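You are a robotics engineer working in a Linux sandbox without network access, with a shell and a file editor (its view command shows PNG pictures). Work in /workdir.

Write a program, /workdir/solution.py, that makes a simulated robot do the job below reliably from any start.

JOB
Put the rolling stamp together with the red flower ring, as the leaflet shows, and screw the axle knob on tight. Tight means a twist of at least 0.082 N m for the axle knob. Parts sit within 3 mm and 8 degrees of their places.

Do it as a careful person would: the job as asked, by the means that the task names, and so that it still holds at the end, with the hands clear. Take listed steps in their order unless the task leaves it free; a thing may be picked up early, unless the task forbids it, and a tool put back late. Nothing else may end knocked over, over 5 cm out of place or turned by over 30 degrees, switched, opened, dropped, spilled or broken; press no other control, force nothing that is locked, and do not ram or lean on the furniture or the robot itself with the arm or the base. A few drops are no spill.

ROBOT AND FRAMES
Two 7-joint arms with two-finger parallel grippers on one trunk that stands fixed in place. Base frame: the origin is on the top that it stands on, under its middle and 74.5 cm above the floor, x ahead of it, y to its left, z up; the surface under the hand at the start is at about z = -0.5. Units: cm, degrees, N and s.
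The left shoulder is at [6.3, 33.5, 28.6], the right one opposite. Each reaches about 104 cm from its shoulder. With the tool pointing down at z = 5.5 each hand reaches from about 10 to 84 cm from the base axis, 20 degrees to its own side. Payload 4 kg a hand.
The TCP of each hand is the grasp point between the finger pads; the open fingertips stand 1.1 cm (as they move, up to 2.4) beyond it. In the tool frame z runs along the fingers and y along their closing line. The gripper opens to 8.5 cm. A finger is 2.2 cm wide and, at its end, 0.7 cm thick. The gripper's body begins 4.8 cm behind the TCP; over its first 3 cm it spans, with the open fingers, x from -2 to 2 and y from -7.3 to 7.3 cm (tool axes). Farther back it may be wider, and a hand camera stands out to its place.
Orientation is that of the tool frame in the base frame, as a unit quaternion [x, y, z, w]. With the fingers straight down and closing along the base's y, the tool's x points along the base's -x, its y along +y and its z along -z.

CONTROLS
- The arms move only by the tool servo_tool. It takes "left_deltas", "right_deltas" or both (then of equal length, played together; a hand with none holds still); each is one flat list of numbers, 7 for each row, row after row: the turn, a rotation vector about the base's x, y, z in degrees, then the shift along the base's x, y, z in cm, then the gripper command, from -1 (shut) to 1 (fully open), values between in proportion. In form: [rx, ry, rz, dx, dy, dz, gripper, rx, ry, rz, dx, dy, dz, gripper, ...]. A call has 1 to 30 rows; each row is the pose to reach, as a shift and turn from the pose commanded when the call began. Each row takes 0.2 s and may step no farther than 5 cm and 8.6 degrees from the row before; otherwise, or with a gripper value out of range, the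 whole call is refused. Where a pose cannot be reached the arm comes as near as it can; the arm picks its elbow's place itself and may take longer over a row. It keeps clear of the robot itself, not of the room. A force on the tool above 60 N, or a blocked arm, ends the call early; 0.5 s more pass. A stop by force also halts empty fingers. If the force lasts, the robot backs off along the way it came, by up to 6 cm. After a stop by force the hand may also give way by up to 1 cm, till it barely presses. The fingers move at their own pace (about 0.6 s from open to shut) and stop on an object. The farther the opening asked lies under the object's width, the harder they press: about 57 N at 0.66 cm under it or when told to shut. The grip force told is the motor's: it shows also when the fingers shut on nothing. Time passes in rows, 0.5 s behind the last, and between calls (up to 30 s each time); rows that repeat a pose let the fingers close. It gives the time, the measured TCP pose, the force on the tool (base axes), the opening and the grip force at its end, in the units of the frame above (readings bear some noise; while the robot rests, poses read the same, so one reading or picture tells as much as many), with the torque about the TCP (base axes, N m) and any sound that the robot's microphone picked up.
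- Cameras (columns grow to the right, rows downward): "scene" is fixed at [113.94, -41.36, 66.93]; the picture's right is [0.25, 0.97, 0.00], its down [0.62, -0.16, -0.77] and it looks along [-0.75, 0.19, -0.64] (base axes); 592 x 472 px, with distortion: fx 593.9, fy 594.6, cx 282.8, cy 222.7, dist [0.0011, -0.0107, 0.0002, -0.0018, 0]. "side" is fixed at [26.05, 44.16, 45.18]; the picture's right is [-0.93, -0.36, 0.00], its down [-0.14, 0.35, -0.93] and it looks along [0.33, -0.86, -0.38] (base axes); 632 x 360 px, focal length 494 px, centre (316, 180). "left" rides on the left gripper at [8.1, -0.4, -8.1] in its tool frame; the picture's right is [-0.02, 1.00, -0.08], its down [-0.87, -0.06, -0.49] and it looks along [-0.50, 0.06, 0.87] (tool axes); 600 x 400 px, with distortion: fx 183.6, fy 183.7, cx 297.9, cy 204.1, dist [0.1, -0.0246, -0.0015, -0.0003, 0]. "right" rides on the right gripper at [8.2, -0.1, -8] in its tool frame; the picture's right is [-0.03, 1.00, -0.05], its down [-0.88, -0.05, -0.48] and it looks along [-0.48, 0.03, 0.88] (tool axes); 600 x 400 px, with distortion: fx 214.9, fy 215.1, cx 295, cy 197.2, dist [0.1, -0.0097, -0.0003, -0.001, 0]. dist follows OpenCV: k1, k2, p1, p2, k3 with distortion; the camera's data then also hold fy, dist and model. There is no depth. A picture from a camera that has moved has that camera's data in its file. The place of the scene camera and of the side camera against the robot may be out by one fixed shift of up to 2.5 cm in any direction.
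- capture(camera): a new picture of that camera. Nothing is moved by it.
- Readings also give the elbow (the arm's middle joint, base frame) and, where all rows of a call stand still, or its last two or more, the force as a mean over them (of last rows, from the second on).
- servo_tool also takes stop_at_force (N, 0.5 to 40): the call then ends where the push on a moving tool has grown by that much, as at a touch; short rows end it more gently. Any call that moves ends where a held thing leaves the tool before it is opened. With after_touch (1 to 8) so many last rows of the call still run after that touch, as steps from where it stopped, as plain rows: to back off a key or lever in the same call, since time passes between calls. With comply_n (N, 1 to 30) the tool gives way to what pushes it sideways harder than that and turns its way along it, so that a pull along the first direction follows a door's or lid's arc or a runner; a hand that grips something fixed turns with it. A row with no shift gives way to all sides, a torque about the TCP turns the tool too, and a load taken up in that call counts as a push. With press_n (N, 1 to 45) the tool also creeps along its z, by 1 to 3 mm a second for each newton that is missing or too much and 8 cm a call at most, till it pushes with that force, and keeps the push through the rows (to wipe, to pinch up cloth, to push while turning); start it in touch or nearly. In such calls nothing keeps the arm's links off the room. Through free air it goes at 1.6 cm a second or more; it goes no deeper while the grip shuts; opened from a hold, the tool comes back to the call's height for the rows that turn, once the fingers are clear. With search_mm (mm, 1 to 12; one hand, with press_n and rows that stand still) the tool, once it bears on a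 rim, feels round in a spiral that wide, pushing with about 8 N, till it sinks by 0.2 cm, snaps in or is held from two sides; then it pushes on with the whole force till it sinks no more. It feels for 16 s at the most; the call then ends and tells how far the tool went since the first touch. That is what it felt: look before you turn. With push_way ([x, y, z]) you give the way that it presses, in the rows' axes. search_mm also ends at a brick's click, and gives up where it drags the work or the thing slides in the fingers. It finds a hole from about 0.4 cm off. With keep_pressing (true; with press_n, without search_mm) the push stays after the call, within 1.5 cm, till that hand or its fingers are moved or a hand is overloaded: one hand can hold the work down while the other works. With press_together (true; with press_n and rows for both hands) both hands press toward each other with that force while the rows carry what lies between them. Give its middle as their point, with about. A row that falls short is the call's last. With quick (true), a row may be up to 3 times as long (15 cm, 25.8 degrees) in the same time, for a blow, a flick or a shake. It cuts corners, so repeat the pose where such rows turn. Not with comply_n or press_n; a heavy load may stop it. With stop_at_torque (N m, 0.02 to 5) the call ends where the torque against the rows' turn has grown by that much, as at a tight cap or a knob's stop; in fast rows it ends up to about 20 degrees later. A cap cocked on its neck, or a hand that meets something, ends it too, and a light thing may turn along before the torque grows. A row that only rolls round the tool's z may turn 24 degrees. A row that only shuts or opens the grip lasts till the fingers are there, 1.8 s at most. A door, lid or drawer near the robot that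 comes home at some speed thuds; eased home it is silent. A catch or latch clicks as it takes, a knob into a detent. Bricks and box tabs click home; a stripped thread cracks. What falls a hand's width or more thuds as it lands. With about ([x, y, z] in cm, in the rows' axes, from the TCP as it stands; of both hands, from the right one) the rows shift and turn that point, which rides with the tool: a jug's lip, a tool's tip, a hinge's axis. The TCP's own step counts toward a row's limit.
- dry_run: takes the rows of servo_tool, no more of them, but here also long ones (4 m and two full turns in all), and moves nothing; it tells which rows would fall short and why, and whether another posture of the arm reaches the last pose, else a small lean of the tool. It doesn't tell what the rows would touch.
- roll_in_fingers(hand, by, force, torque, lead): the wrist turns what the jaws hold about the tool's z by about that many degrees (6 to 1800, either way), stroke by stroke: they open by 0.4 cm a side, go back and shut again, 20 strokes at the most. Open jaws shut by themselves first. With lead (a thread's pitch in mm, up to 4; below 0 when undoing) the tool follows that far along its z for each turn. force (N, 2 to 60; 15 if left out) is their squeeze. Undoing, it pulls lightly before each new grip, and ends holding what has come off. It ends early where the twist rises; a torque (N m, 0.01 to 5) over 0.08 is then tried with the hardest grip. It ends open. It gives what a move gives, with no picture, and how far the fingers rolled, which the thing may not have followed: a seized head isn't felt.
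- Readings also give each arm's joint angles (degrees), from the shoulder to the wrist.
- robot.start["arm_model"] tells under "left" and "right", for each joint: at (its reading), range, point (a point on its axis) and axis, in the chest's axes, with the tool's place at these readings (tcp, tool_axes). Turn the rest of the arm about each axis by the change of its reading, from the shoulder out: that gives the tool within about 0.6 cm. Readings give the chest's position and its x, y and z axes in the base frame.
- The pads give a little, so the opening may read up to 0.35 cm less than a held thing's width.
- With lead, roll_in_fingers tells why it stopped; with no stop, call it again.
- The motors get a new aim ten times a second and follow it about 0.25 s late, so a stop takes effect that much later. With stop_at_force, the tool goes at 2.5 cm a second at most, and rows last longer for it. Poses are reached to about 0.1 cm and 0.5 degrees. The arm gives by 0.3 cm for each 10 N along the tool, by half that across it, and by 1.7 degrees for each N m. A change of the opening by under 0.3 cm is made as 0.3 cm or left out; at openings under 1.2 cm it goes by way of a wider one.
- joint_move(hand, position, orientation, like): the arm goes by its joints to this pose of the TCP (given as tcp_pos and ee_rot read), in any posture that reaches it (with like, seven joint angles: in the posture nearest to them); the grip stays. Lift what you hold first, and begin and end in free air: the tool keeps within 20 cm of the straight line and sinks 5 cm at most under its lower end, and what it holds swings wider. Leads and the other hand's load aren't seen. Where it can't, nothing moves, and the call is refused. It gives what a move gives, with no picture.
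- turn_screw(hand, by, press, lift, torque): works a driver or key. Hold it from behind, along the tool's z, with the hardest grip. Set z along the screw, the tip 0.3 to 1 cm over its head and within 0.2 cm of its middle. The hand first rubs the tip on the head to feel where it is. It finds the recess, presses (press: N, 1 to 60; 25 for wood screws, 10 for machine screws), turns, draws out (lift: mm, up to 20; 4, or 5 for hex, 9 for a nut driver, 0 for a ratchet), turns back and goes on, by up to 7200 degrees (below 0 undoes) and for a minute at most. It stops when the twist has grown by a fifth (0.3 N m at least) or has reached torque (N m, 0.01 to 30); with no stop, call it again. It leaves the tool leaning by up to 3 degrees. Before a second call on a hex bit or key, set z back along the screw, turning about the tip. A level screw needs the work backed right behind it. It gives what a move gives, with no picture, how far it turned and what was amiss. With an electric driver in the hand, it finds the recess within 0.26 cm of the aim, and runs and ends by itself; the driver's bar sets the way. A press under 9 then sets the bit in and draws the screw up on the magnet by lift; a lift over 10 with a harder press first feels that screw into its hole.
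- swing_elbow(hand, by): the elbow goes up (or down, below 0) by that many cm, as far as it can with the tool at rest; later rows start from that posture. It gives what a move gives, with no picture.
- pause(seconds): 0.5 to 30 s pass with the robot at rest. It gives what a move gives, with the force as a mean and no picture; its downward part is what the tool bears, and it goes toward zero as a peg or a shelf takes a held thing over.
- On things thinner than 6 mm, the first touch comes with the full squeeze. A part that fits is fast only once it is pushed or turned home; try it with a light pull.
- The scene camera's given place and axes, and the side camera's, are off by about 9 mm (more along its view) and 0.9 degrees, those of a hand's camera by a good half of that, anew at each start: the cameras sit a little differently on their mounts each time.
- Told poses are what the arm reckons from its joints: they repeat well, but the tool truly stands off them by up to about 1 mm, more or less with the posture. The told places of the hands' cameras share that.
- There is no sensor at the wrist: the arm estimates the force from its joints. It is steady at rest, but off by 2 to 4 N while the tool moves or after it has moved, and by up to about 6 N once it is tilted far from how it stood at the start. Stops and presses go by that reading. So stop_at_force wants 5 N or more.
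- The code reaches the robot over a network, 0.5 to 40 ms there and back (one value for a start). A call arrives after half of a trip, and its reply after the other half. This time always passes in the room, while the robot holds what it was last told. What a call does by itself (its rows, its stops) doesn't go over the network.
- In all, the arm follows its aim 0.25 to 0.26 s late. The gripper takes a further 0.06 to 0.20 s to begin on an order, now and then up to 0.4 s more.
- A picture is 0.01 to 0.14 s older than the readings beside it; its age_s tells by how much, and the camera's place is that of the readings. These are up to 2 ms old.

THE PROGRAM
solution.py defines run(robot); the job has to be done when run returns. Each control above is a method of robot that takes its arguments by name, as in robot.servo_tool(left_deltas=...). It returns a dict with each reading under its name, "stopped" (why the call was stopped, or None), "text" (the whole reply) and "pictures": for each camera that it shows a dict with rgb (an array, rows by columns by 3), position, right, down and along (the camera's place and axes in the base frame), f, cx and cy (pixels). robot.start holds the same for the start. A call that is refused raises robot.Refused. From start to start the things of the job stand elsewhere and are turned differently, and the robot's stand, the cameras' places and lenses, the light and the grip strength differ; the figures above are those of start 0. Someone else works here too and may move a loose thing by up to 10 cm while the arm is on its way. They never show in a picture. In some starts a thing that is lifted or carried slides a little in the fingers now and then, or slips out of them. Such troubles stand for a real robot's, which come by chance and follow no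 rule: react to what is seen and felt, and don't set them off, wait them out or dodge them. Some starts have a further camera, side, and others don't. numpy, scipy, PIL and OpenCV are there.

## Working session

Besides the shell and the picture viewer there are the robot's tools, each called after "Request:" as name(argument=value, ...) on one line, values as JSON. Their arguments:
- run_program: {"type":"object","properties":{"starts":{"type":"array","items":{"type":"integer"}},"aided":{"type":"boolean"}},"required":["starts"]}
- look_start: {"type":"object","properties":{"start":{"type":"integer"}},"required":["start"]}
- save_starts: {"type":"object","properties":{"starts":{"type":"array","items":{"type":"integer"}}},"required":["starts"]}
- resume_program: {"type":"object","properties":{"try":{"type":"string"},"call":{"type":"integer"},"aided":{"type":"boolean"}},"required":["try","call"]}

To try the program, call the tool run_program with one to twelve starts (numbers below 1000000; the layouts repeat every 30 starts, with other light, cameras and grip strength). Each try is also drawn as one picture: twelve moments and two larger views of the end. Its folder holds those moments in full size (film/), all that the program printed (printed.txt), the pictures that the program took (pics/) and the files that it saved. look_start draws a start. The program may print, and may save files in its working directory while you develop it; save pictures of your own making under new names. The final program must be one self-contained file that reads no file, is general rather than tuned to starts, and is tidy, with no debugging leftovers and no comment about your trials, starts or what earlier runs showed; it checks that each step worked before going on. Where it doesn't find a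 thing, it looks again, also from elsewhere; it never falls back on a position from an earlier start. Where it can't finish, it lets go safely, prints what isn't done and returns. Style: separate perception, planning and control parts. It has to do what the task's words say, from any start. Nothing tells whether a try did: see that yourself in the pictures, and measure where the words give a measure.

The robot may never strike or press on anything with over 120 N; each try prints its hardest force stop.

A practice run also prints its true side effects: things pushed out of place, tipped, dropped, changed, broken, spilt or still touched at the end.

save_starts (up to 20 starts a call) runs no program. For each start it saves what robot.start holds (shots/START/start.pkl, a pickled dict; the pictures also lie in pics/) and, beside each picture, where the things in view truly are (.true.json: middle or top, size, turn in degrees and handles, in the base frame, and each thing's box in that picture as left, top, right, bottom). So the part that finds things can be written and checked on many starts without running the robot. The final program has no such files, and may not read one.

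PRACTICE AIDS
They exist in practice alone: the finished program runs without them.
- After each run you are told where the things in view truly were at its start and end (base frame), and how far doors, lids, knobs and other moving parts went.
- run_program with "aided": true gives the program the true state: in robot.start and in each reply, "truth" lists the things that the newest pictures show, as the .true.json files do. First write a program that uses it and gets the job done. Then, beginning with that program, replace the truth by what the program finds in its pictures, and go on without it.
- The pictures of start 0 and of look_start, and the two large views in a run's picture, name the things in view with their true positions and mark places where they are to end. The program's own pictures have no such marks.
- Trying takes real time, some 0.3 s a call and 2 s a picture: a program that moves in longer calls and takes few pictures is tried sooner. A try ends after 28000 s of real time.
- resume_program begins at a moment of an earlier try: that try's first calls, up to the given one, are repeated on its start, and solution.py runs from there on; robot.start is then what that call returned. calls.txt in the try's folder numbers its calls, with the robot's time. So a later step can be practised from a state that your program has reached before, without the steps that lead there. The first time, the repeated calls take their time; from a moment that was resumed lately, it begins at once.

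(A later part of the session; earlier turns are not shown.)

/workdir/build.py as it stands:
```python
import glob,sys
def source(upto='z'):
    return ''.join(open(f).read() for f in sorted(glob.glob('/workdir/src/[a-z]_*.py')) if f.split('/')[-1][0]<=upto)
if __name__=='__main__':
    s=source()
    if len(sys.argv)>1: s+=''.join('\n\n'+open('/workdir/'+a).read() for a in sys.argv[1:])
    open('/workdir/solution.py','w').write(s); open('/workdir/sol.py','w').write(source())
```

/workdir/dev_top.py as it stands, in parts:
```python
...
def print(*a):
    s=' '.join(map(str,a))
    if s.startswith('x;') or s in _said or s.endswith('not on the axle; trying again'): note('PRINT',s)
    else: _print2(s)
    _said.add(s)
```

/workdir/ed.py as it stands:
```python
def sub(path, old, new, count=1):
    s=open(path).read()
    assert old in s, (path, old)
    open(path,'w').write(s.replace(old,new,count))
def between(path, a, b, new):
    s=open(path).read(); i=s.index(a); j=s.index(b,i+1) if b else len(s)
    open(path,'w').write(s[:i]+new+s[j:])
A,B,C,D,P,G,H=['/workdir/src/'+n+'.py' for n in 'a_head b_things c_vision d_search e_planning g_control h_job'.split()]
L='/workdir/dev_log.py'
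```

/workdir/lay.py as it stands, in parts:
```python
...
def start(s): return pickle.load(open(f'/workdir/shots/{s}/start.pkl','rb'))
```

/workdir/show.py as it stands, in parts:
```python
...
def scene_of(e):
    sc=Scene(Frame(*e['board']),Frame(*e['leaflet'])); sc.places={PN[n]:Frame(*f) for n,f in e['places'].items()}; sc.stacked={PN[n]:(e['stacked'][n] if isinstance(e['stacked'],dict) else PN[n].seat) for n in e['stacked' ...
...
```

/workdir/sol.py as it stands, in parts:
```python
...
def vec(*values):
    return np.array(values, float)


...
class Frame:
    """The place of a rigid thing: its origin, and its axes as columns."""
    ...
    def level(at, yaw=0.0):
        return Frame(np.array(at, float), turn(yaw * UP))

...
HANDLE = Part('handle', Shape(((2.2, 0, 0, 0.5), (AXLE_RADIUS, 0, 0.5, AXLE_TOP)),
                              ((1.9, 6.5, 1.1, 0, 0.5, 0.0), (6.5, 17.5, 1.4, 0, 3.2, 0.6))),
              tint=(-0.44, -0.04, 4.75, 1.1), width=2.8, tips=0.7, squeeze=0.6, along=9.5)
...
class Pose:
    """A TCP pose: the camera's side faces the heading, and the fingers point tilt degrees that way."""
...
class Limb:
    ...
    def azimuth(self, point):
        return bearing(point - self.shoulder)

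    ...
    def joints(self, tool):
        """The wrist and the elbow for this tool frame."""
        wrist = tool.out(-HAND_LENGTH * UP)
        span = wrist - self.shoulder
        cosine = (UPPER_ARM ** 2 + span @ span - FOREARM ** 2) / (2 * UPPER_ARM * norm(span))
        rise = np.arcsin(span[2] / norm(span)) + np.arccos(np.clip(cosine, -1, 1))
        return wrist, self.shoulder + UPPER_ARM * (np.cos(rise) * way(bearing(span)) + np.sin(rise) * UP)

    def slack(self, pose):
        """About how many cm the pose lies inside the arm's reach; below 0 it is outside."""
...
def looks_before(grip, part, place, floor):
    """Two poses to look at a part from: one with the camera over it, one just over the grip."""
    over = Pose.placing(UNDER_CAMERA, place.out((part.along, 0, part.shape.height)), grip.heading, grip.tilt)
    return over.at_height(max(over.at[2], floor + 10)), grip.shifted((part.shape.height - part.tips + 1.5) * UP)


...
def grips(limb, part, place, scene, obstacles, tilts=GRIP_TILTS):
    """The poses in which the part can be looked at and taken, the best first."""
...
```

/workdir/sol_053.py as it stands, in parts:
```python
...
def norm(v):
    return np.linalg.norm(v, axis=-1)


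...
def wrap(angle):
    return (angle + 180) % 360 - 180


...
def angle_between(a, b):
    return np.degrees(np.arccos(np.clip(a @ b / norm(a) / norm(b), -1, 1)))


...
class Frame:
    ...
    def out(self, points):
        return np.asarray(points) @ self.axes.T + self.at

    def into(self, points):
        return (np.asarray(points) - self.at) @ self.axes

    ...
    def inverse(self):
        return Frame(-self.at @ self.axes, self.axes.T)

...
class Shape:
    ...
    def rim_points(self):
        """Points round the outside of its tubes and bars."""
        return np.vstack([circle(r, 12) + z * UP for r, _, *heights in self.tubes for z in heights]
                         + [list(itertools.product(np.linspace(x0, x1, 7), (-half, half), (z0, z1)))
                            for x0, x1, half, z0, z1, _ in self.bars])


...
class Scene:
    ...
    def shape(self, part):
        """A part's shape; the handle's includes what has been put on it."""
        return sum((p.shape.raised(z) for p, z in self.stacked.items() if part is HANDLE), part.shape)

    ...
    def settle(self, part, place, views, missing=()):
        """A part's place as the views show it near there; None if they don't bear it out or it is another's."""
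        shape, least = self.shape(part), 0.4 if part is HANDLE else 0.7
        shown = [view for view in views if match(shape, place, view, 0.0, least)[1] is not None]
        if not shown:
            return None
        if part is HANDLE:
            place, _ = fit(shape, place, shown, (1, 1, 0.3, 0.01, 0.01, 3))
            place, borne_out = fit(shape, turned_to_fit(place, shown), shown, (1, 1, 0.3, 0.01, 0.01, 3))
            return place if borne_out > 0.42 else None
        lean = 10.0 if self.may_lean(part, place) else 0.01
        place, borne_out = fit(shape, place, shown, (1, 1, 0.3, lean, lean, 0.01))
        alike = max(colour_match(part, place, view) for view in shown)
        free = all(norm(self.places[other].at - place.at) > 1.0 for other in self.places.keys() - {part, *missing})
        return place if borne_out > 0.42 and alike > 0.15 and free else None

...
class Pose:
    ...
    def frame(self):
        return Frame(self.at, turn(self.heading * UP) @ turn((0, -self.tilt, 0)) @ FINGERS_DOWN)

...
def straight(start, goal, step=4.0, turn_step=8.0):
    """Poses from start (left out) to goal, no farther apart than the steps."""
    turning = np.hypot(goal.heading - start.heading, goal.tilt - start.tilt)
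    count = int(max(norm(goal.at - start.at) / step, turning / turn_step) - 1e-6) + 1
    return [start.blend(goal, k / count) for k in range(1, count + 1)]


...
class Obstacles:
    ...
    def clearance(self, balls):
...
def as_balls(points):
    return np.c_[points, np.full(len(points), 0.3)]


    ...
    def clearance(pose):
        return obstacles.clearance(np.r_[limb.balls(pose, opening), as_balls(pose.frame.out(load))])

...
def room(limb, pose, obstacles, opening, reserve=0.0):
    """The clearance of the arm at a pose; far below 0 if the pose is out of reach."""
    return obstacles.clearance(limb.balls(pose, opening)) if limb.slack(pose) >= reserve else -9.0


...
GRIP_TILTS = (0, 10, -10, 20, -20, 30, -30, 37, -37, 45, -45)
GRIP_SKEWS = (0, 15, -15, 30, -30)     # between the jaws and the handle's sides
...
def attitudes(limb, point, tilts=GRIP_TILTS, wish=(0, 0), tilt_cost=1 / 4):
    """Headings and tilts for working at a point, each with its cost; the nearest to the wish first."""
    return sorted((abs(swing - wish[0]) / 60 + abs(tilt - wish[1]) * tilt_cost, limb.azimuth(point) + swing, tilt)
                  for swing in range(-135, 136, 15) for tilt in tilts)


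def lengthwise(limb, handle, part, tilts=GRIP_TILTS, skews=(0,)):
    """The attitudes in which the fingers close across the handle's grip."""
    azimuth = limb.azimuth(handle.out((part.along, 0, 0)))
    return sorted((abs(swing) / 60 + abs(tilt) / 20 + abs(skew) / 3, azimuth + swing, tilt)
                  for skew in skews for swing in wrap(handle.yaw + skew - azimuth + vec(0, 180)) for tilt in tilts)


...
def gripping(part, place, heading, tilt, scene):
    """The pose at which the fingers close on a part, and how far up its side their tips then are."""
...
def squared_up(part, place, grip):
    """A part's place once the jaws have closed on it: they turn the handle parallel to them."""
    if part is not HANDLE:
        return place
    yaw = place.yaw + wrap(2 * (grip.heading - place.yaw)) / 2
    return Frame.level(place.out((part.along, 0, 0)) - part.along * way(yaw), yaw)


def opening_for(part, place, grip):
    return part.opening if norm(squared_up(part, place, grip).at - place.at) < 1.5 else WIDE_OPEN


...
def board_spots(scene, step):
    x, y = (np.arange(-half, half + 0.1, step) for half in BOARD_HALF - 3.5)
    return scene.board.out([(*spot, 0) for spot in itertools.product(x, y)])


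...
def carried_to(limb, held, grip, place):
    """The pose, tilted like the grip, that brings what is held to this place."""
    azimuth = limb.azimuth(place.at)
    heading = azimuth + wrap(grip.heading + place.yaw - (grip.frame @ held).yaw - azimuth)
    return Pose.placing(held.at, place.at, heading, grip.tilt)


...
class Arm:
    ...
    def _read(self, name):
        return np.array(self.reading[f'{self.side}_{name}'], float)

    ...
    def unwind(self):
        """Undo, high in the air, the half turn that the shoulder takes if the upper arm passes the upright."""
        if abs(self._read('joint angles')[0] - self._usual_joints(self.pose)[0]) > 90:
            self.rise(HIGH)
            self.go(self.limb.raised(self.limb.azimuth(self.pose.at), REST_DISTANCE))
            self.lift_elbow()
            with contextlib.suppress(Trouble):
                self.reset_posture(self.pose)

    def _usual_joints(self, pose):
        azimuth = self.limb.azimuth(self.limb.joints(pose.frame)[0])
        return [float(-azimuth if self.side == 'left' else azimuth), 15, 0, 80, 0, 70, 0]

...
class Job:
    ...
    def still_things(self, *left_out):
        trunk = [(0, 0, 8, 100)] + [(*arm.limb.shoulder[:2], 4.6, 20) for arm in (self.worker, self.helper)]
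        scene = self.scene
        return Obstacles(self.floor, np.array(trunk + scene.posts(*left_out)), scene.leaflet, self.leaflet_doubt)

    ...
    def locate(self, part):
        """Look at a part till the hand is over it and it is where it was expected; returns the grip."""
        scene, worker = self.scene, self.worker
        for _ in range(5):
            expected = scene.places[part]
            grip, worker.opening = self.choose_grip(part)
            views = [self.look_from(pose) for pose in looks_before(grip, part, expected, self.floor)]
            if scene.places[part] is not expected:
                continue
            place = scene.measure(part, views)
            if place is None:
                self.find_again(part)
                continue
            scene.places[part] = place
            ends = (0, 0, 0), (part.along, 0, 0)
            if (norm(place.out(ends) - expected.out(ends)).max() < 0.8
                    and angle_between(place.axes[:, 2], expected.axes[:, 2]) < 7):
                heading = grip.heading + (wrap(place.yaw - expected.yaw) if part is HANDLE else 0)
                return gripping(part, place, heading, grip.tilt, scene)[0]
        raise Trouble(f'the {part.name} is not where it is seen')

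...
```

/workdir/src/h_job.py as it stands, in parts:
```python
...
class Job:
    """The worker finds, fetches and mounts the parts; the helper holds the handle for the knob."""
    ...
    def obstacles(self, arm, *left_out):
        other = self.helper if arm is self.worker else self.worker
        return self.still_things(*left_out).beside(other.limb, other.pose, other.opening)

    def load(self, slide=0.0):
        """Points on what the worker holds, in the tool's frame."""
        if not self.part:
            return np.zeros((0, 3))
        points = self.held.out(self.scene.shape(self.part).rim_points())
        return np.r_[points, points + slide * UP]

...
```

View /workdir/runs/057_start135/film.png

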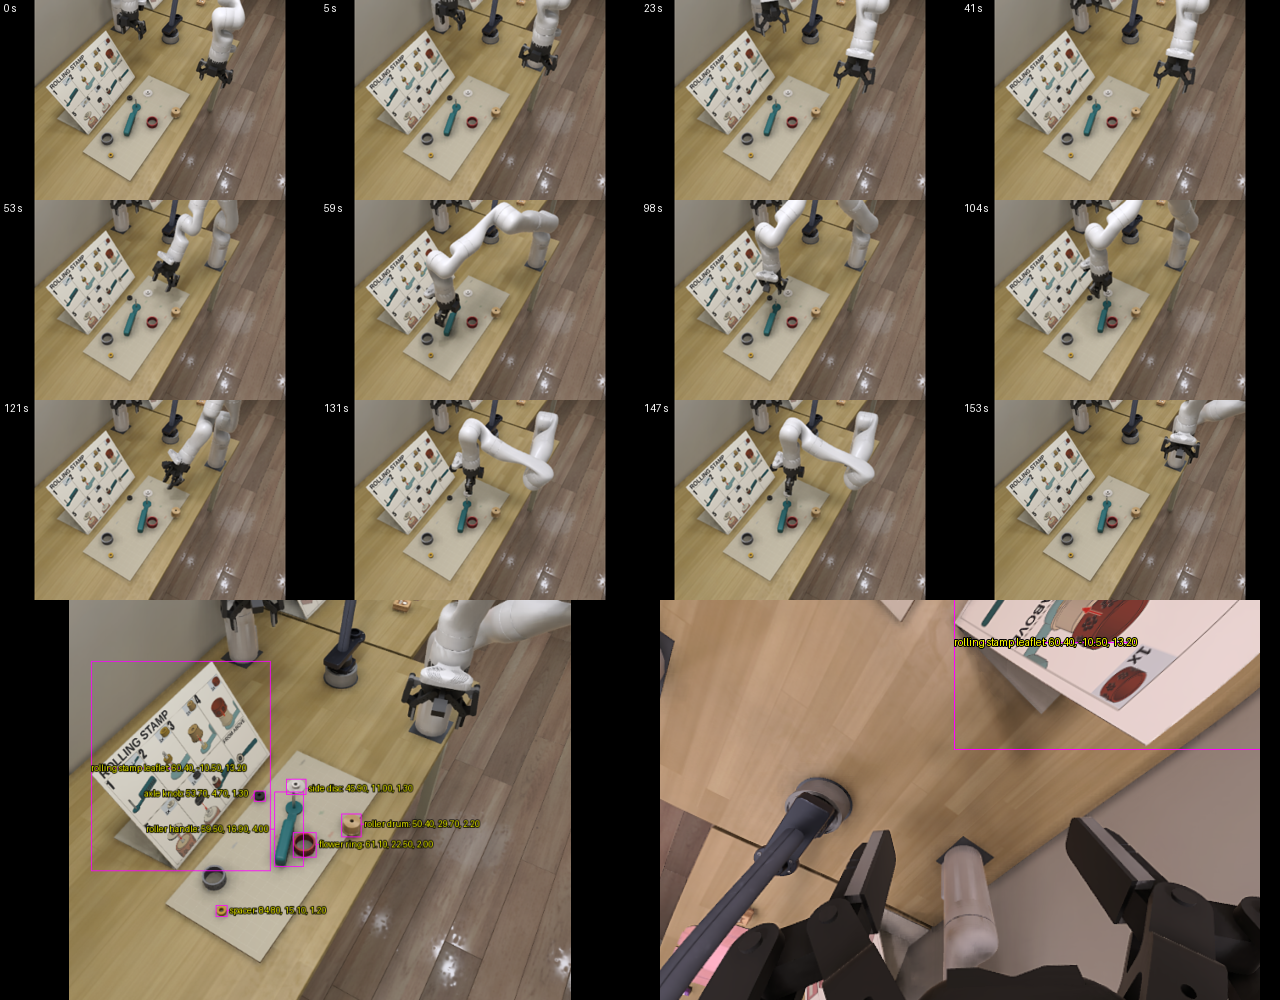

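```bash
cd /workdir && cat src/e_planning.py
```

```text
# ======================================================================================
# Planning: reach, clearance and routes
# ======================================================================================

UPPER_ARM, FOREARM, HAND_LENGTH = 42.08, 31.43, 30.94
FINGERS_DOWN = np.diag([1.0, -1.0, -1.0])
HIGH = 34.0     # a TCP height at which the hand clears everything on the table
REST_DISTANCE = 34.0
WIDE_OPEN = 8.5


@dataclass(frozen=True)
class Pose:
    """A TCP pose: the camera's side faces the heading, and the fingers point tilt degrees that way."""
    at: np.ndarray
    heading: float
    tilt: float = 0.0

    @property
    def frame(self):
        return Frame(self.at, turn(self.heading * UP) @ turn((0, -self.tilt, 0)) @ FINGERS_DOWN)

    @staticmethod
    def placing(in_tool, point, heading, tilt=0.0):
        """The pose that brings a point given in the tool's frame to this point."""
        pose = Pose(np.zeros(3), heading, tilt)
        return pose.shifted(point - pose.frame.out(in_tool))

    def shifted(self, by):
        return replace(self, at=self.at + by)

    def at_height(self, z):
        return self.shifted((z - self.at[2]) * UP)

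    def blend(self, other, share):
        return Pose(*(a + share * (b - a) for a, b in zip(vars(self).values(), vars(other).values())))


def straight(start, goal, step=4.0, turn_step=8.0):
    """Poses from start (left out) to goal, no farther apart than the steps."""
    turning = np.hypot(goal.heading - start.heading, goal.tilt - start.tilt)
    count = int(max(norm(goal.at - start.at) / step, turning / turn_step) - 1e-6) + 1
    return [start.blend(goal, k / count) for k in range(1, count + 1)]


def hand_balls(opening):
    """The hand as balls (x, y, z, radius) in the tool's frame."""
    tip, inner = fingertip_reach(opening), opening / 2
    half = [(x, inner + 0.4, tip - back, 0.45) for x in (-0.7, 0, 0.7) for back in (0.45, 1.3, 2.2, 3.1)]
    half += [(0, inner + 1.5, tip - 5.1, 1.8), (0, 4.2 + opening / 8, -7.0, 2.2), (5.5, 2.5, -15.5, 3)]
    middle = [(0, 0, -10.5, 4.3), (8.4, 0, -9.0, 3.0), (-5.3, 0, -8.8, 3.0), (0, 0, -17, 4.8), (0, 0, -24, 5)]
    return np.array(half + [(x, -y, z, r) for x, y, z, r in half] + middle)


class Limb:
    """The geometry of one arm that keeps its elbow up."""

    def __init__(self, shoulder, hand):
        self.shoulder = shoulder
        self.rest = self.raised(self.azimuth(hand), REST_DISTANCE)

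    def raised(self, azimuth, distance, tilt=0.0):
        """A pose high over the table, this way from the shoulder."""
        return self.within_reach(Pose(self.shoulder + distance * way(azimuth), azimuth, tilt).at_height(HIGH))

    def azimuth(self, point):
        return bearing(point - self.shoulder)

    def distance(self, point):
        return norm((point - self.shoulder)[:2])

    def joints(self, tool):
        """The wrist and the elbow for this tool frame."""
        wrist = tool.out(-HAND_LENGTH * UP)
        span = wrist - self.shoulder
        cosine = (UPPER_ARM ** 2 + span @ span - FOREARM ** 2) / (2 * UPPER_ARM * norm(span))
        rise = np.arcsin(span[2] / norm(span)) + np.arccos(np.clip(cosine, -1, 1))
        return wrist, self.shoulder + UPPER_ARM * (np.cos(rise) * way(bearing(span)) + np.sin(rise) * UP)

    def slack(self, pose):
        """About how many cm the pose lies inside the arm's reach; below 0 it is outside."""
        tool = pose.frame
        wrist, elbow = self.joints(tool)
        span, azimuth = norm(wrist - self.shoulder), self.azimuth(wrist)
        return min(72.0 - span, span - 26.0, (112 - angle_between(wrist - elbow, tool.axes[:, 2])) / 2,
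                   (elbow - self.shoulder) @ way(azimuth) + 1,
                   (140 - abs(pose.heading - azimuth)) / 2)

    def within_reach(self, pose):
        """The pose itself, or the nearest one in reach towards or away from the shoulder."""
        outward = way(self.azimuth(pose.at))
        shifts = sorted(range(-40, 31), key=abs)
        return next((moved for moved in (pose.shifted(d * outward) for d in shifts)
                     if self.slack(moved) >= 0), pose)

    def balls(self, pose, opening):
        """Hand and arm as balls in the base frame."""
        tool = pose.frame
        wrist, elbow = self.joints(tool)
        hand = hand_balls(opening)
        links = np.r_[np.linspace(wrist, elbow, 6), np.linspace(elbow, self.shoulder, 7)[1:-1]]
        radii = np.minimum(3.7 + norm(links - self.shoulder) / 15, 5.5)     # the elbow may stray sideways
        return np.r_[np.c_[tool.out(hand[:, :3]), hand[:, 3]], np.c_[links, radii]]

    def swing(self, start, goal):
        """Poses from start to goal on an arc about the shoulder."""
        ends = [(self.azimuth(p.at), self.distance(p.at)) for p in (start, goal)]
        poses = straight(start, goal, step=3.0, turn_step=7.0)
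        polar = np.linspace(*ends, len(poses) + 1)[1:]
        return [self.within_reach(replace(pose, at=vec(*(self.shoulder + r * way(a))[:2], pose.at[2])))
                for pose, (a, r) in zip(poses[:-1], polar)] + [goal]


@dataclass
class Obstacles:
    """What a hand has to keep clear of, each with its margin included."""
    floor: float
    posts: np.ndarray
    leaflet: Frame
    doubt: float            # of the leaflet's place
    balls: np.ndarray = field(default_factory=lambda: np.zeros((0, 4)))

    def beside(self, limb, pose, opening):
        """The same with the other arm at this pose."""
        return replace(self, balls=limb.balls(pose, opening) + (0, 0, 0, 1.0))

    def clearance(self, balls):
        centres, radii = balls[:, :3], balls[:, 3]
        aside = norm(centres[:, None, :2] - self.posts[:, :2]) - self.posts[:, 2]
        above = centres[:, 2:] - self.posts[:, 3]
        to_posts = np.where((aside > 0) & (above > 0), np.hypot(aside, above), np.maximum(aside, above))
        to_balls = norm(centres[:, None] - self.balls[:, :3]) - self.balls[:, 3]
        x, y, z = self.leaflet.into(centres).T
        lean = np.radians(LEAFLET_LEAN)
        faces = abs(x) - LEAFLET_HALF_WIDTH, z * np.sin(lean) - y * np.cos(lean), y + 0.19 * z - LEAFLET_DEPTH
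        to_leaflet = np.maximum(np.max(faces, 0) - self.doubt, z - LEAFLET_LENGTH * np.cos(lean) - 1.0)
        to_floor = np.where(radii > 1, centres[:, 2] - self.floor, np.inf)
        return (np.c_[to_posts, to_balls, to_leaflet, to_floor].min(1) - radii).min()


def as_balls(points):
    return np.c_[points, np.full(len(points), 0.3)]


def route(limb, start, goal, obstacles, opening, load=np.zeros((0, 3)), lowest=9.5):
    """Poses of a clear way from start to goal, low but at least lowest over the board; None if there is none.

    load: points of what the hand holds, in the tool's frame.
    """
    def clearance(pose):
        return obstacles.clearance(np.r_[limb.balls(pose, opening), as_balls(pose.frame.out(load))])

    ends = [(pose.at, min(clearance(pose) - 0.1, 0.5)) for pose in (start, goal)]
    least_slack = min(limb.slack(start), limb.slack(goal), 0) - 0.5

    def passable(pose):
        needed = min([0.5] + [allowed for at, allowed in ends if norm((pose.at - at)[:2]) < 5])
        return limb.slack(pose) >= least_slack and clearance(pose) >= needed

    for height in (*(obstacles.floor + lowest + vec(0, 4, 10)), HIGH - 6, HIGH, HIGH + 6):
        up, over = (limb.within_reach(p.at_height(height)) if p.at[2] < height else p for p in (start, goal))
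        for crossing in (straight, limb.swing):
            corners = [start, up, *crossing(up, over), goal]
            legs = [(a, b) for a, b in zip(corners, corners[1:]) if a is not b]
            if all(passable(pose) for a, b in legs for pose in straight(a, b, step=2.0)):
                return [pose for a, b in legs for pose in straight(a, b, step=4.5, turn_step=8.4)]
    return None


def room(limb, pose, obstacles, opening, reserve=0.0):
    """The clearance of the arm at a pose; far below 0 if the pose is out of reach."""
    return obstacles.clearance(limb.balls(pose, opening)) if limb.slack(pose) >= reserve else -9.0


# ======================================================================================
# Planning: looks, grips and places to work at
# ======================================================================================

UNDER_CAMERA = vec(8.2, 0, 9)   # a spot of the tool's frame that the camera sees straight along the fingers
GRIP_TILTS = (0, 10, -10, 20, -20, 30, -30, 37, -37, 45, -45)
GRIP_SKEWS = (0, 15, -15, 30, -30)     # between the jaws and the handle's sides
HANDLE_END = replace(HANDLE, along=14.5, squeeze=0.4)
HOLD_OPENING = 5.5
FREE_STRIP = 35.0   # this far beside the board's middle the leaflet reaches, so there is no wall


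def attitudes(limb, point, tilts=GRIP_TILTS, wish=(0, 0), tilt_cost=1 / 4):
    """Headings and tilts for working at a point, each with its cost; the nearest to the wish first."""
    return sorted((abs(swing - wish[0]) / 60 + abs(tilt - wish[1]) * tilt_cost, limb.azimuth(point) + swing, tilt)
                  for swing in range(-135, 136, 15) for tilt in tilts)


def lengthwise(limb, handle, part, tilts=GRIP_TILTS, skews=(0,)):
    """The attitudes in which the fingers close across the handle's grip."""
    azimuth = limb.azimuth(handle.out((part.along, 0, 0)))
    return sorted((abs(swing) / 60 + abs(tilt) / 20 + abs(skew) / 3, azimuth + swing, tilt)
                  for skew in skews for swing in wrap(handle.yaw + skew - azimuth + vec(0, 180)) for tilt in tilts)


def plan_overview(limb, azimuth, board):
    """A pose to see the table from, swung inward if it lies so far beside the board that a wall may be there."""
    poses = (limb.raised(azimuth - np.sign(limb.shoulder[1]) * swing, 50, 25) for swing in range(0, 61, 5))
    return min(poses, key=lambda pose: max(abs(board.into(pose.at)[1]), FREE_STRIP))


def plan_rest(limb, scene):
    """Where an idle arm waits: swung outward, unless that is to the leaflet's side, where a wall may be."""
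    sense = np.sign(np.cross(scene.leaflet.axes[:, 1], way(limb.rest.heading))[2])
    outward = sense == np.sign(limb.shoulder[1])
    return limb.raised(limb.rest.heading + 40 * sense, REST_DISTANCE) if outward else limb.rest


def plan_look(limb, point, spot, wish, obstacles, opening):
    """A clear pose that has the point at this spot of the tool's frame, or higher; None if there is none."""
    for _, heading, tilt in attitudes(limb, point, wish=wish, tilt_cost=1 / 20):
        pose = Pose.placing(spot, point, heading, tilt)
        pose = pose.at_height(max(pose.at[2], obstacles.floor + 11))
        if room(limb, pose, obstacles, opening) >= 1.0:
            return pose
    return None


def gripping(part, place, heading, tilt, scene):
    """The pose at which the fingers close on a part, and how far up its side their tips then are."""
    axis, reach = place.axes[:, 2], fingertip_reach(part.width)
    lean = Pose(place.at, heading, tilt).frame.axes[:, 0] @ axis
    off_middle = -0.6 * np.clip(lean / 0.4, -1, 1)
    height = part.tips + (1.1 - abs(off_middle)) * abs(lean)
    pose = Pose.placing((off_middle, 0, reach), place.out((part.along, 0, height)), heading, tilt)
    corners = pose.frame.out([(x, side * (part.width / 2 + y), reach)
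                              for x in (-1.1, 0, 1.1) for y in (0, 1.5) for side in (-1, 1)])
    lift = max(0.0, (scene.ground(corners, margin=0.2) + 0.15 - corners[:, 2]).max())
    return pose.shifted(lift * axis), height + lift


def looks_before(grip, part, place, floor):
    """Two poses to look at a part from: one with the camera over it, one just over the grip."""
    over = Pose.placing(UNDER_CAMERA, place.out((part.along, 0, part.shape.height)), grip.heading, grip.tilt)
    return over.at_height(max(over.at[2], floor + 10)), grip.shifted((part.shape.height - part.tips + 1.5) * UP)


def squared_up(part, place, grip):
    """A part's place once the jaws have closed on it: they turn the handle parallel to them."""
    if part is not HANDLE:
        return place
    yaw = place.yaw + wrap(2 * (grip.heading - place.yaw)) / 2
    return Frame.level(place.out((part.along, 0, 0)) - part.along * way(yaw), yaw)


def opening_for(part, place, grip):
    return part.opening if norm(squared_up(part, place, grip).at - place.at) < 1.5 else WIDE_OPEN


def grips(limb, part, place, scene, obstacles, tilts=GRIP_TILTS):
    """The poses in which the part can be looked at and taken, the best first."""
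    found = []
    options = lengthwise(limb, place, part, tilts, GRIP_SKEWS) if part is HANDLE else attitudes(limb, place.at, tilts)
    for cost, heading, tilt in options:
        grip, tips = gripping(part, place, heading, tilt, scene)
        cant = abs(90 - angle_between(grip.frame.axes[:, 1], place.axes[:, 2]))
        if cant > 6 or tips > part.shape.height - 0.25 or (found and cost > min(found)[0] + 3):
            continue
        opening = opening_for(part, place, grip)
        gap = room(limb, grip, obstacles, opening)
        if opening > part.opening:
            gap = min(gap, obstacles.clearance(as_balls(squared_up(part, place, grip).out(part.shape.rim_points()))))
        if gap >= 0.15 and all(room(limb, look, obstacles, opening) >= 0.3
                               for look in looks_before(grip, part, place, obstacles.floor)):
            found.append((cost + cant / 4 + 5 * (tips - part.tips) + max(1.5 - gap, 0), heading, tilt))
    return [gripping(part, place, heading, tilt, scene)[0] for _, heading, tilt in sorted(found)]


def board_spots(scene, step):
    x, y = (np.arange(-half, half + 0.1, step) for half in BOARD_HALF - 3.5)
    return scene.board.out([(*spot, 0) for spot in itertools.product(x, y)])


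def plan_lay_down(limb, part, held, scene, obstacles):
    """The poses that stand a held part on a free spot where it can be taken from straight above."""
    axis = held.axes[:, 2]
    tilt = np.degrees(np.arctan2(axis[0], -axis[2]))
    body = scene.shape(part).rim_points()
    for spot in sorted(board_spots(scene, 2.0), key=lambda spot: abs(limb.distance(spot) - 48 - tilt / 3)):
        for _, heading, _ in attitudes(limb, spot, (tilt,)):
            pose = Pose.placing(held.at, spot, heading, tilt)
            place = Frame.level(spot, (pose.frame @ held).yaw)
            if (scene.inset(place.out(body)).min() > 0 and obstacles.clearance(as_balls(place.out(body))) >= 3.0
                    and room(limb, pose, obstacles, part.opening, 1.0) >= 1.0):
                if grips(limb, part, place, scene, obstacles, (0,)):
                    yield pose
                break


@dataclass
class Station:
    """How the arms work on the handle at one place."""
    handle: Frame
    heading: float          # of the hand that puts the parts on
    hold: Pose              # of the hand that keeps the handle from turning
    stroke: tuple           # the headings from and to which the knob is turned


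def over_axle(handle, heading):
    """The pose that has the camera straight over the axle."""
    return Pose.placing(UNDER_CAMERA, handle.at + AXLE_TOP * UP, heading)


def backed_off(pose, by=8.0):
    return pose.shifted(-by * pose.frame.axes[:, 2])


def plan_stroke(worker, handle, obstacles, reserve):
    """The headings from and to which the hand can turn the knob, half a turn apart at the most."""
    azimuth = worker.azimuth(handle.at)

    def clear(heading):
        return room(worker, Pose(handle.at + 8.5 * UP, heading), obstacles, 3.8, reserve) >= 0.5 + reserve / 2

    runs = [list(run) for ok, run in itertools.groupby(azimuth + np.arange(-130, 131, 10), clear) if ok]
    run = max(runs, key=len, default=[azimuth])
    last = max(run[0], min(azimuth - 75, run[-1] - 150))
    return min(run[-1], last + 150), last


def plan_station(worker, helper, handle, scene, obstacles, reserve=0.0):
    """How both arms can work on the handle at this place; None if they can't."""
    if (scene.inset(handle.out([(0, 0, 0), (12, 0, 0)])) < (1.5 + reserve / 2, 0.5)).any():
        return None

    def awkwardness(heading):
        """From across the handle, the camera sees all of its grip."""
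        askew = abs(abs(wrap(heading - handle.yaw)) - 100)
        return abs(heading - worker.azimuth(handle.at) - 20) + 3 * max(askew - 30, 0)

    gap, options = 0.5 + reserve / 2, []
    for _, heading, tilt in lengthwise(helper, handle, HANDLE_END, (30, -30, 40, -40, 20, -20, 50)):
        hold = gripping(HANDLE_END, handle, heading, tilt, scene)[0]
        if all(room(helper, pose, obstacles, HOLD_OPENING, reserve) >= gap for pose in (hold, backed_off(hold))):
            shared = obstacles.beside(helper, hold, HOLD_OPENING)
            options.append((hold, shared, plan_stroke(worker, handle, shared, reserve)))
    for hold, shared, (first, last) in sorted(options, key=lambda option: round(np.diff(option[2])[0])):
        if first - last < 70 + 20 * reserve:
            break
        for heading in sorted(np.arange(last, first + 1, 10), key=awkwardness):
            watch = over_axle(handle, heading)
            needs = ((watch, shared, 6.9), (Pose(handle.at + 3 * UP, heading), obstacles, 3.1),
                     (Pose(handle.at + 5 * UP, heading), obstacles, 6.3))
            if all(room(worker, *need, reserve) >= gap for need in needs):
                way_in = obstacles.beside(worker, watch, 3.8 + reserve)
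                if route(helper, helper.rest, backed_off(hold), way_in, HOLD_OPENING):
                    return Station(handle, heading, hold, (first, last))
    return None


def plan_relocation(worker, helper, grip, held, scene, obstacles):
    """The poses that stand the held handle where both arms can work on it, the nearest first."""
    now = grip.frame @ held
    places = [Frame.level(spot, now.yaw + swing) for spot in board_spots(scene, 2.7) for swing in range(-180, 180, 15)]
    places.sort(key=lambda place: norm(place.at - now.at) + abs(wrap(place.yaw - now.yaw)) / 12)
    body = scene.shape(HANDLE).rim_points()
    for (reserve, gap), place in itertools.product(((2.0, 3.0), (0.7, 1.5)), places):
        if (scene.inset(place.out((14, 0, 0))) < 1
                or worker.slack(Pose(place.at + 14 * UP, worker.azimuth(place.at))) < reserve
                or obstacles.clearance(as_balls(place.out(body))) < gap):
            continue
        pose = carried_to(worker, held, grip, place)
        if (room(worker, pose, obstacles, HANDLE.opening, 0.7) >= 0.7
                and plan_station(worker, helper, place, scene, obstacles, reserve)):
            yield pose


def carried_to(limb, held, grip, place):
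    """The pose, tilted like the grip, that brings what is held to this place."""
    azimuth = limb.azimuth(place.at)
    heading = azimuth + wrap(grip.heading + place.yaw - (grip.frame @ held).yaw - azimuth)
    return Pose.placing(held.at, place.at, heading, grip.tilt)
```

```bash
cd /workdir && export OMP_NUM_THREADS=1 && ls runs/057_start135; sed -n 43,49p runs/057_start135/calls.txt | cut -c1-400; cat > t55.py <<'E'
from show import *
L=load('057_start135'); 
for e in L[-8:]:
    print(e['n'],e['r']['left_joint angles'],e['r']['left_elbow'],np.round(e['places']['handle'][0],1),round(Frame(*e['places']['handle']).yaw))
e=L[-1]; sc=scene_of(e)
st=pickle.load(open(glob.glob('shots/*/start.pkl')[0],'rb')); print(st['arm_model']['left']['range'])
class R: start=st
j=Job(R); j.scene=sc; j.leaflet_doubt=1.5; j.helper.pose=Pose(vec(30.21,-9.2,34),45)
w=j.worker; pl=sc.places[HANDLE]
for dx in (0,0.1,-0.1):
 for dyaw in (0,2,-2):
  p=Frame.level(pl.at+(0,dx,0),pl.yaw+dyaw)
  for g in grips(w.limb,HANDLE,p,sc,j.obstacles(w,HANDLE)):
    print(dx,dyaw,g.at.round(1),round(g.heading),g.tilt,'az',round(w.limb.azimuth(g.at)),[(l.at.round(1).tolist(),round(w.limb.slack(l),1),round(l.heading-w.limb.azimuth(w.limb.joints(l.frame)[0]))) for l in looks_before(g,HANDLE,p,j.floor)])
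E
python t55.py; sed -n 300,416p src/h_job.py
```

```text
calls.txt
film
film.png
log00.pkl
pics
printed.txt
solution.py
trace.txt
43 124.8 s capture
44 126.9 s servo_tool
45 131.4 s servo_tool
46 132.5 s servo_tool
47 133.3 s swing_elbow
48 134.1 s servo_tool
49 135.2 s servo_tool
29 [27.4, 41.1, 8.7, 73.8, -6.3, 65.6, -34.2] [30.9, 20.68, 60.2] [56.6 10.8  0.6] 16
31 [21.6, 53.2, 8.3, 58.9, -7.2, 68.4, -29.9] [37.6, 21.09, 53.71] [56.6 10.8  0.6] 16
33 [8.2, 40.4, -20.6, 77.3, 14.8, 64.9, 68.2] [32.9, 29.71, 60.81] [56.6 10.8  0.6] 16
35 [19.7, 21.3, -4.8, 134.0, -18.4, -5.5, 18.7] [20.51, 28.4, 67.8] [52.2 14.4  0.4] 19
37 [53.8, 45.2, 49.6, 79.2, -34.8, 71.3, -52.8] [24.4, 9.1, 57.91] [52.2 14.4  0.4] 19
39 [25.2, 32.0, 12.2, 90.7, -7.4, 57.9, 86.0] [26.52, 23.9, 64.21] [52.2 14.3  0.6] 20
41 [-3.2, 19.0, -10.8, 140.0, -113.1, 12.4, 141.8] [19.5, 34.3, 68.4] [52.2 14.3  0.6] 20
43 [8.8, 35.3, -28.2, 89.3, -161.8, -59.9, 85.3] [29.92, 29.9, 63.1] [52.2 14.3  0.6] 20
[[-175.0, 175.0], [-126.0, 126.0], [-175.0, 175.0], [2.0, 145.0], [-175.0, 175.0], [-117.0, 117.0], [-175.0, 175.0]]
0 -2 [60.2 16.6  3.7] -147 -45 az -17 [([60.8, 17.0, 19.4], np.float64(15.4), -109), ([60.2, 16.6, 11.2], np.float64(15.8), -108)]
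-0.1 -2 [60.2 16.5  3.7] -147 -45 az -17 [([60.8, 16.9, 19.4], np.float64(15.5), -109), ([60.2, 16.5, 11.2], np.float64(15.9), -108)]
            helper.go(backed_off(helper.pose), step=1.5)
        self.travel(helper, helper.limb.rest)
        self.holding_handle = False

    # ---- assembling --------------------------------------------------------------------

    def ease_ring(self, pose):
        """Lower the squashed ring to a pose, and open the jaws step by step till it is round again."""
        worker, reach = self.worker, fingertip_reach(self.worker.width)
        worker.go(pose, step=0.4, stop_at_force=8)
        for opening in np.arange(RING.width - 0.55, worker.opening + 0.1, -0.4)[::-1]:
            worker.set_jaws(opening)
        self.held = self.held.shifted((fingertip_reach(worker.width) - reach) * UP)

    def thread_on(self, station):
        """Tap the held part on the axle (the ring on the drum) till it goes over it, and lower it to its seat."""
        worker, part = self.worker, self.part
        handle, _ = self.look_down_axle(station)

        def foot_at(height, offset=0.0):
            return Pose.placing(self.held.at, handle.at + offset + height * UP, station.heading)

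        self.look_from(foot_at(AXLE_TOP + 1.2))
        if part is KNOB:
            worker.go(foot_at(AXLE_TOP - 0.2), step=0.12, stop_at_force=6)
            return
        entry = AXLE_TOP
        if part is RING:
            entry = DRUM.seat + DRUM.shape.height
            self.ease_ring(foot_at(entry + 0.2))
        for offset in TAP_OFFSETS:
            above, below = foot_at(entry + 0.3, offset), foot_at(entry - 0.55, offset)
            worker.go(above, step=0.4, stop_at_force=9)
            if worker.go(below, step=0.12, stop_at_force=6) and worker.tool.at[2] < below.at[2] + 0.2:
                worker.go(foot_at(part.seat + 0.05, offset), step=0.3, stop_at_force=7)
                return
            if worker.tool.at[2] > above.at[2] + 0.2:
                break
        worker.go(foot_at(AXLE_TOP + 1.2), step=1.0)
        raise Trouble(f'the {part.name} does not go on')

    def sits(self, part):
        """Whether the topmost part is seen round the axle and felt at its height; it is pushed down if need be."""
        worker, station = self.worker, self.station()
        handle, view = self.look_down_axle(station)
        if not self.scene.round_axle(part, view):
            return False
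        first = part is ASSEMBLY_ORDER[0]
        tolerance = SEAT_TOLERANCE + first * HEIGHT_DOUBT
        top = self.scene.stacked[part] + part.shape.height + self.height_error
        worker.opening = max(2 * part.shape.tubes[-1][1] + 0.3, 1.4)
        tips = fingertip_reach(worker.opening) * UP
        on_top = Pose.placing(tips, handle.at + top * UP, station.heading)
        clear = on_top.shifted((AXLE_TOP + 2.5 - top) * UP)
        self.travel(worker, clear)
        for force in (8, 14, 8, 25, 8):
            worker.go(clear, step=1.5)
            worker.go(on_top.shifted(-0.7 * UP), step=0.3, stop_at_force=force)
            gap = worker.tool.at[2] - on_top.at[2]
            if gap < tolerance and force == 8:
                break
        worker.rise(self.floor + 12)
        if first and abs(gap) < tolerance:
            self.height_error = gap
        return abs(gap) < tolerance

    def mount(self, part):
        """Put a part on the axle; one that has slipped from the fingers is first sought there."""
        scene = self.scene
        if part in scene.places:
            station = self.station(part)
            self.take_upright(part)
            self.thread_on(station)
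            self.release()
        scene.stacked[part] = AXLE_TOP if part is KNOB else part.seat
        if not self.sits(part):
            del scene.stacked[part]
            self.find_again(part)
            raise Trouble(f'the {part.name} is not on the axle')

    def knob_grip(self, heading):
        foot = self.scene.places[HANDLE].at + self.scene.stacked[KNOB] * UP
        return Pose.placing((fingertip_reach(KNOB.width) + KNOB.tips) * UP, foot, heading)

    def reach_knob(self, station):
        """Look where the knob is, and bring the open fingers round it."""
        worker = self.worker
        self.look_down_axle(station)
        grip = self.knob_grip(station.heading)
        self.travel(worker, grip.shifted(2.5 * UP))
        if not worker.go(grip, step=0.4, stop_at_force=8):
            raise Trouble('the fingers met something beside the axle knob')

    def turn_knob(self, first, last, squeeze):
        """One stroke between two headings, following the thread down; tells whether the knob held against it."""
        worker, stacked = self.worker, self.scene.stacked
        start = self.knob_grip(worker.pose.heading)
        worker.follow([start, *straight(start, self.knob_grip(first), turn_step=16)])
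        worker.lift_elbow()
        worker.close_on(replace(KNOB, squeeze=squeeze))
        worker.go(self.knob_grip(last), stop_at_torque=2 * TIGHT)
        stopped, gripped = 'torque' in (worker.reading['stopped'] or ''), worker.twist
        stacked[KNOB] = max(stacked[KNOB] - (first - worker.pose.heading) / 360 * THREAD_PITCH, KNOB.seat)
        worker.set_jaws(KNOB.width + 1.0)
        twist = gripped - worker.twist
        worker.lift_elbow()
        return stopped or twist >= TIGHT

    def screw_home(self, station):
        """Turn the knob till it holds, and holds again when it is taken anew and tried."""
        stacked = self.scene.stacked
        try_from = max(station.heading, station.stroke[1] + TRY_TURN)
        for _ in range(20):
            self.reach_knob(station)
            if stacked[KNOB] < KNOB.seat + 0.1 and self.turn_knob(try_from, try_from - TRY_TURN, 0.5):
                return
            while not self.turn_knob(*station.stroke, 0.3) and stacked[KNOB] > KNOB.seat:
```

```bash
cd /workdir && export OMP_NUM_THREADS=1 && cat > t56.py <<'E'
from show import *
n=0; tot=0; A=[]
for d in sorted(glob.glob('runs/0[3-9]*')):
    if not glob.glob(d+'/log00.pkl'): continue
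    L=load(d[5:]); tot+=1
    J=np.array([e['r'][e['h']+'_joint angles'] for e in L]); A.append(J)
    bad=[(e['n'],e['stack'][-3:],np.round(j).astype(int).tolist()) for e,j in zip(L,J) if abs(j[4])>80 or abs(j[2])>80 or abs(j[6])>165]
    if bad: print(d,len(bad),'of',len(L),bad[:3],open(d+'/printed.txt').read().count('did not arrive (None)'))
A=np.vstack([a for a in A if len(a)]); print(tot,len(A)); print(np.percentile(A,[0,0.1,1,50,99,99.9,100],axis=0).round())
print((abs(A[:,5])<15).sum(),(A[:,5]<0).sum())
E
python t56.py
```

```text
runs/030_start6 1 of 52 [(15, ['survey', 'look_round', 'look_from'], [-123, 54, -83, 132, 38, 41, 55])] 0
runs/030_start74 1 of 50 [(15, ['survey', 'look_round', 'look_from'], [-112, 51, -81, 133, 34, 39, 60])] 0
runs/031_start83 1 of 52 [(15, ['survey', 'look_round', 'look_from'], [-106, 53, -81, 131, 36, 40, 57])] 0
runs/033_start102 1 of 50 [(15, ['survey', 'look_round', 'look_from'], [-75, 51, -80, 132, 34, 39, 60])] 0
runs/036_start126 1 of 52 [(15, ['survey', 'look_round', 'look_from'], [-123, 53, -81, 132, 36, 40, 57])] 0
runs/039_start6 1 of 51 [(15, ['survey', 'look_round', 'look_from'], [-124, 52, -82, 133, 35, 40, 58])] 0
runs/041_start100 55 of 112 [(191, ['find_again', 'look_round', 'look_from'], [108, -24, 100, 136, 20, 42, 74]), (193, ['take', 'locate', 'look_from'], [152, -15, 128, 139, 25, 43, 7]), (195, ['take', 'locate', 'look_from'], [169, -36, 133, 134, 48, 41, -23])] 2
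runs/041_start102 1 of 108 [(15, ['survey', 'look_round', 'look_from'], [-75, 52, -81, 132, 34, 39, 60])] 0
runs/041_start108 1 of 118 [(134, ['find_again', 'look_round', 'look_from'], [-66, 42, -87, 126, 41, 55, 46])] 0
runs/041_start109 4 of 111 [(198, ['find_again', 'look_round', 'look_from'], [-101, 36, -82, 138, 23, 45, 89]), (222, ['find_again', 'look_round', 'look_from'], [-101, 37, -84, 138, 25, 46, 86]), (246, ['find_again', 'look_round', 'look_from'], [-101, 39, -84, 138, 27, 46, 84])] 0
runs/041_start153 1 of 133 [(320, ['find_again', 'look_round', 'look_from'], [30, 50, 81, 106, -45, 65, -43])] 0
runs/042_start102 1 of 45 [(15, ['survey', 'look_round', 'look_from'], [-75, 51, -80, 132, 34, 39, 60])] 0
runs/042_start104 7 of 114 [(89, ['find_again', 'look_round', 'look_from'], [41, 24, 85, 130, -31, 52, -42]), (165, ['find_again', 'look_round', 'look_from'], [28, 41, 84, 117, -45, 66, -31]), (187, ['find_again', 'look_round', 'look_from'], [27, 40, 84, 117, -45, 66, -31])] 0
runs/042_start153 3 of 100 [(108, ['find_again', 'look_round', 'look_from'], [-62, 20, 5, 141, -81, 29, 141]), (135, ['find_again', 'look_round', 'look_from'], [-51, 20, 19, 142, -82, 34, 142]), (294, ['find_again', 'look_round', 'look_from'], [-65, 20, 1, 141, -81, 27, 140])] 0
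runs/044_start102 1 of 96 [(15, ['survey', 'look_round', 'look_from'], [-75, 52, -81, 132, 34, 39, 60])] 0
runs/057_start135 2 of 18 [(41, ['find_again', 'look_round', 'look_from'], [-3, 19, -11, 140, -113, 12, 142]), (43, ['find_again', 'look_round', 'look_from'], [9, 35, -28, 89, -162, -60, 85])] 7
136 8586
[[-126.  -64.  -87.   23. -162.  -60. -146.]
 [-121.  -50.  -81.   25.  -65.   -8. -132.]
 [ -76.    2.  -64.   31.  -49.    1. -105.]
 [   8.   32.    5.  106.   -3.   46.    5.]
 [  91.   67.   74.  142.   43.   94.  134.]
 [ 176.   73.  135.  143.   57.  104.  153.]
 [ 176.   75.  150.  143.   70.  109.  156.]]
309 61
```

```bash
cd /workdir && export OMP_NUM_THREADS=1 && python - <<'E'
from ed import *
sub(G,'''        """Undo, high in the air, the half turn that the shoulder takes if the upper arm passes the upright."""
        if abs(self._read('joint angles')[0] - self._usual_joints(self.pose)[0]) > 90:
''','''        """Undo, high in the air, the half turn that the shoulder or the wrist may take where it is straight."""
        if abs(self._read('joint angles') - self._usual_joints(self.pose))[[0, 4]].max() > 90:
''')
between(P,'def grips(','def board_spots(','''def grip_options(limb, part, place, tilts):
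    """Ways to take a part, as (cost, heading, tilt, along); the handle off its middle only if need be."""
    if part is not HANDLE:
        return [(*option, part.along) for option in attitudes(limb, place.at, tilts)]
    middle = [(*option, part.along) for option in lengthwise(limb, place, part, tilts, GRIP_SKEWS)]
    return sorted(middle + [(cost + 3 + abs(along - part.along) / 5, *attitude, along)
                            for cost, *attitude in lengthwise(limb, place, part, tilts) for along in OTHER_GRIPS])


def grips(limb, part, place, scene, obstacles, tilts=GRIP_TILTS):
    """The poses in which the part can be looked at and taken, the best first."""
    found = []
    for cost, heading, tilt, along in grip_options(limb, part, place, tilts):
        grip, tips = gripping(replace(part, along=along), place, heading, tilt, scene)
        cant = abs(90 - angle_between(grip.frame.axes[:, 1], place.axes[:, 2]))
        if cant > 6 or tips > part.shape.height - 0.25 or (found and cost > min(found)[0] + 3):
            continue
        opening = opening_for(part, place, grip)
        gap = room(limb, grip, obstacles, opening)
        if opening > part.opening:
            gap = min(gap, obstacles.clearance(as_balls(squared_up(part, place, grip).out(part.shape.rim_points()))))
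        if gap >= 0.15 and all(room(limb, look, obstacles, opening) >= 0.3
                               for look in looks_before(grip, part, place, obstacles.floor)):
            found.append((cost + cant / 4 + 5 * (tips - part.tips) + max(1.5 - gap, 0), heading, tilt, along, grip))
    return [grip for *_, grip in sorted(found)]


''')
sub(P,'''HANDLE_END = replace(''','''OTHER_GRIPS = (7.7, 12.0, 14.5)        # along the handle, where its middle is blocked
HANDLE_END = replace(''')
sub(H,'''                heading = grip.heading + (wrap(place.yaw - expected.yaw) if part is HANDLE else 0)
                return gripping(part, place, heading, grip.tilt, scene)[0]
''','''                if part is HANDLE:
                    return carried_to(worker.limb, grip.frame.inverse() @ expected, grip, place)
                return gripping(part, place, grip.heading, grip.tilt, scene)[0]
''')
E
python build.py dev_log.py; python t55.py | sed -n '10,$p' | awk '{k=$1" "$2; if(c[k]++<2) print}'
cat > t57.py <<'E'
# first handle grip, old against new, in all logged surveys
from show import *
import sol_053 as old, time
st=pickle.load(open(glob.glob('shots/*/start.pkl')[0],'rb'))
class R: start=st
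seen=set(); n=0; dt=[0,0]
for d in sorted(glob.glob('runs/0[3-9]*'))[::-1]:
    s=int(d.split('start')[1])
    if s in seen or not glob.glob(d+'/log00.pkl'): continue
    seen.add(s); L=pickle.load(open(d+'/log00.pkl','rb')); E=[e for e in L if e['places'] and 'survey' not in e['stack']]
    if not E or 'station' not in E[0]['stack']: continue
    e=E[0]; sc=scene_of(e); j=Job(R); j.scene=sc; j.leaflet_doubt=1.5
    w=j.worker if e['h']=='left' else j.helper
    pl=sc.places[HANDLE]; ob=j.still_things(HANDLE); t=time.time()
    a=grips(w.limb,HANDLE,pl,sc,ob); dt[0]+=time.time()-t; t=time.time(); b=old.grips(w.limb,old.HANDLE,pl,sc,ob); dt[1]+=time.time()-t; n+=1
    f=lambda g:g and (round(pl.into(g[0].at)[0],1),round(g[0].heading-w.limb.azimuth(g[0].at)),g[0].tilt,round(wrap(g[0].heading-pl.yaw)))
    if f(a)!=f(b): print(d,f(b),'->',f(a))
    if a:
        c=carried_to(w.limb,a[0].frame.inverse()@pl,a[0],pl)
        if norm(c.at-a[0].at)>1e-6 or abs(c.heading-a[0].heading)>1e-3: print('carried differs',d,c.heading,a[0].heading)
print(n,dt)
E
python t57.py
```

```text
0 0 [59.4 17.   3.7] 20 0 az -17 [([53.4, 14.8, 16.2], np.float64(17.9), 41), ([59.4, 17.0, 11.1], np.float64(14.6), 37)]
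0 0 [65.8 19.3  3.7] 20 0 az -13 [([53.4, 14.8, 16.2], np.float64(17.9), 41), ([65.8, 19.3, 11.1], np.float64(9.2), 33)]
0 2 [59.3 17.2  3.7] 22 0 az -16 [([53.4, 14.8, 16.2], np.float64(17.9), 43), ([59.3, 17.2, 11.1], np.float64(14.8), 39)]
0 2 [59.5 17.3  3.8] 22 -10 az -16 [([55.0, 15.5, 17.5], np.float64(12.6), 38), ([59.5, 17.3, 11.3], np.float64(10.5), 35)]
0 -2 [59.5 16.7  3.7] 18 0 az -17 [([53.5, 14.7, 16.2], np.float64(17.9), 39), ([59.5, 16.7, 11.1], np.float64(14.4), 35)]
0 -2 [66.  18.9  3.7] 18 0 az -13 [([53.5, 14.7, 16.2], np.float64(17.9), 39), ([66.0, 18.9, 11.1], np.float64(8.9), 32)]
0.1 0 [59.4 17.1  3.7] 20 0 az -17 [([53.4, 14.9, 16.2], np.float64(17.9), 41), ([59.4, 17.1, 11.1], np.float64(14.6), 37)]
0.1 0 [65.8 19.4  3.7] 20 0 az -13 [([53.4, 14.9, 16.2], np.float64(17.9), 41), ([65.8, 19.4, 11.1], np.float64(9.2), 33)]
0.1 2 [59.3 17.3  3.7] 22 0 az -16 [([53.4, 14.9, 16.2], np.float64(17.9), 43), ([59.3, 17.3, 11.1], np.float64(14.8), 39)]
0.1 2 [59.5 17.4  3.8] 22 -10 az -16 [([55.0, 15.6, 17.5], np.float64(12.6), 38), ([59.5, 17.4, 11.3], np.float64(10.6), 35)]
0.1 -2 [59.5 16.8  3.7] 18 0 az -17 [([53.5, 14.8, 16.2], np.float64(17.9), 39), ([59.5, 16.8, 11.1], np.float64(14.5), 35)]
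0.1 -2 [66.  19.   3.7] 18 0 az -13 [([53.5, 14.8, 16.2], np.float64(17.9), 39), ([66.0, 19.0, 11.1], np.float64(8.9), 31)]
-0.1 0 [59.4 16.9  3.7] 20 0 az -17 [([53.4, 14.7, 16.2], np.float64(17.8), 41), ([59.4, 16.9, 11.1], np.float64(14.6), 37)]
-0.1 0 [65.8 19.2  3.7] 20 0 az -13 [([53.4, 14.7, 16.2], np.float64(17.8), 41), ([65.8, 19.2, 11.1], np.float64(9.2), 33)]
-0.1 2 [59.3 17.1  3.7] 22 0 az -17 [([53.4, 14.7, 16.2], np.float64(17.9), 43), ([59.3, 17.1, 11.1], np.float64(14.7), 39)]
-0.1 2 [59.5 17.2  3.8] 22 -10 az -16 [([55.0, 15.4, 17.5], np.float64(12.6), 38), ([59.5, 17.2, 11.3], np.float64(10.5), 36)]
-0.1 -2 [59.5 16.6  3.7] 18 0 az -17 [([53.5, 14.6, 16.2], np.float64(17.8), 39), ([59.5, 16.6, 11.1], np.float64(14.4), 35)]
-0.1 -2 [66.  18.8  3.7] 18 0 az -13 [([53.5, 14.6, 16.2], np.float64(17.8), 39), ([66.0, 18.8, 11.1], np.float64(8.9), 32)]
72 [1.6727478504180908, 1.2323288917541504]
```

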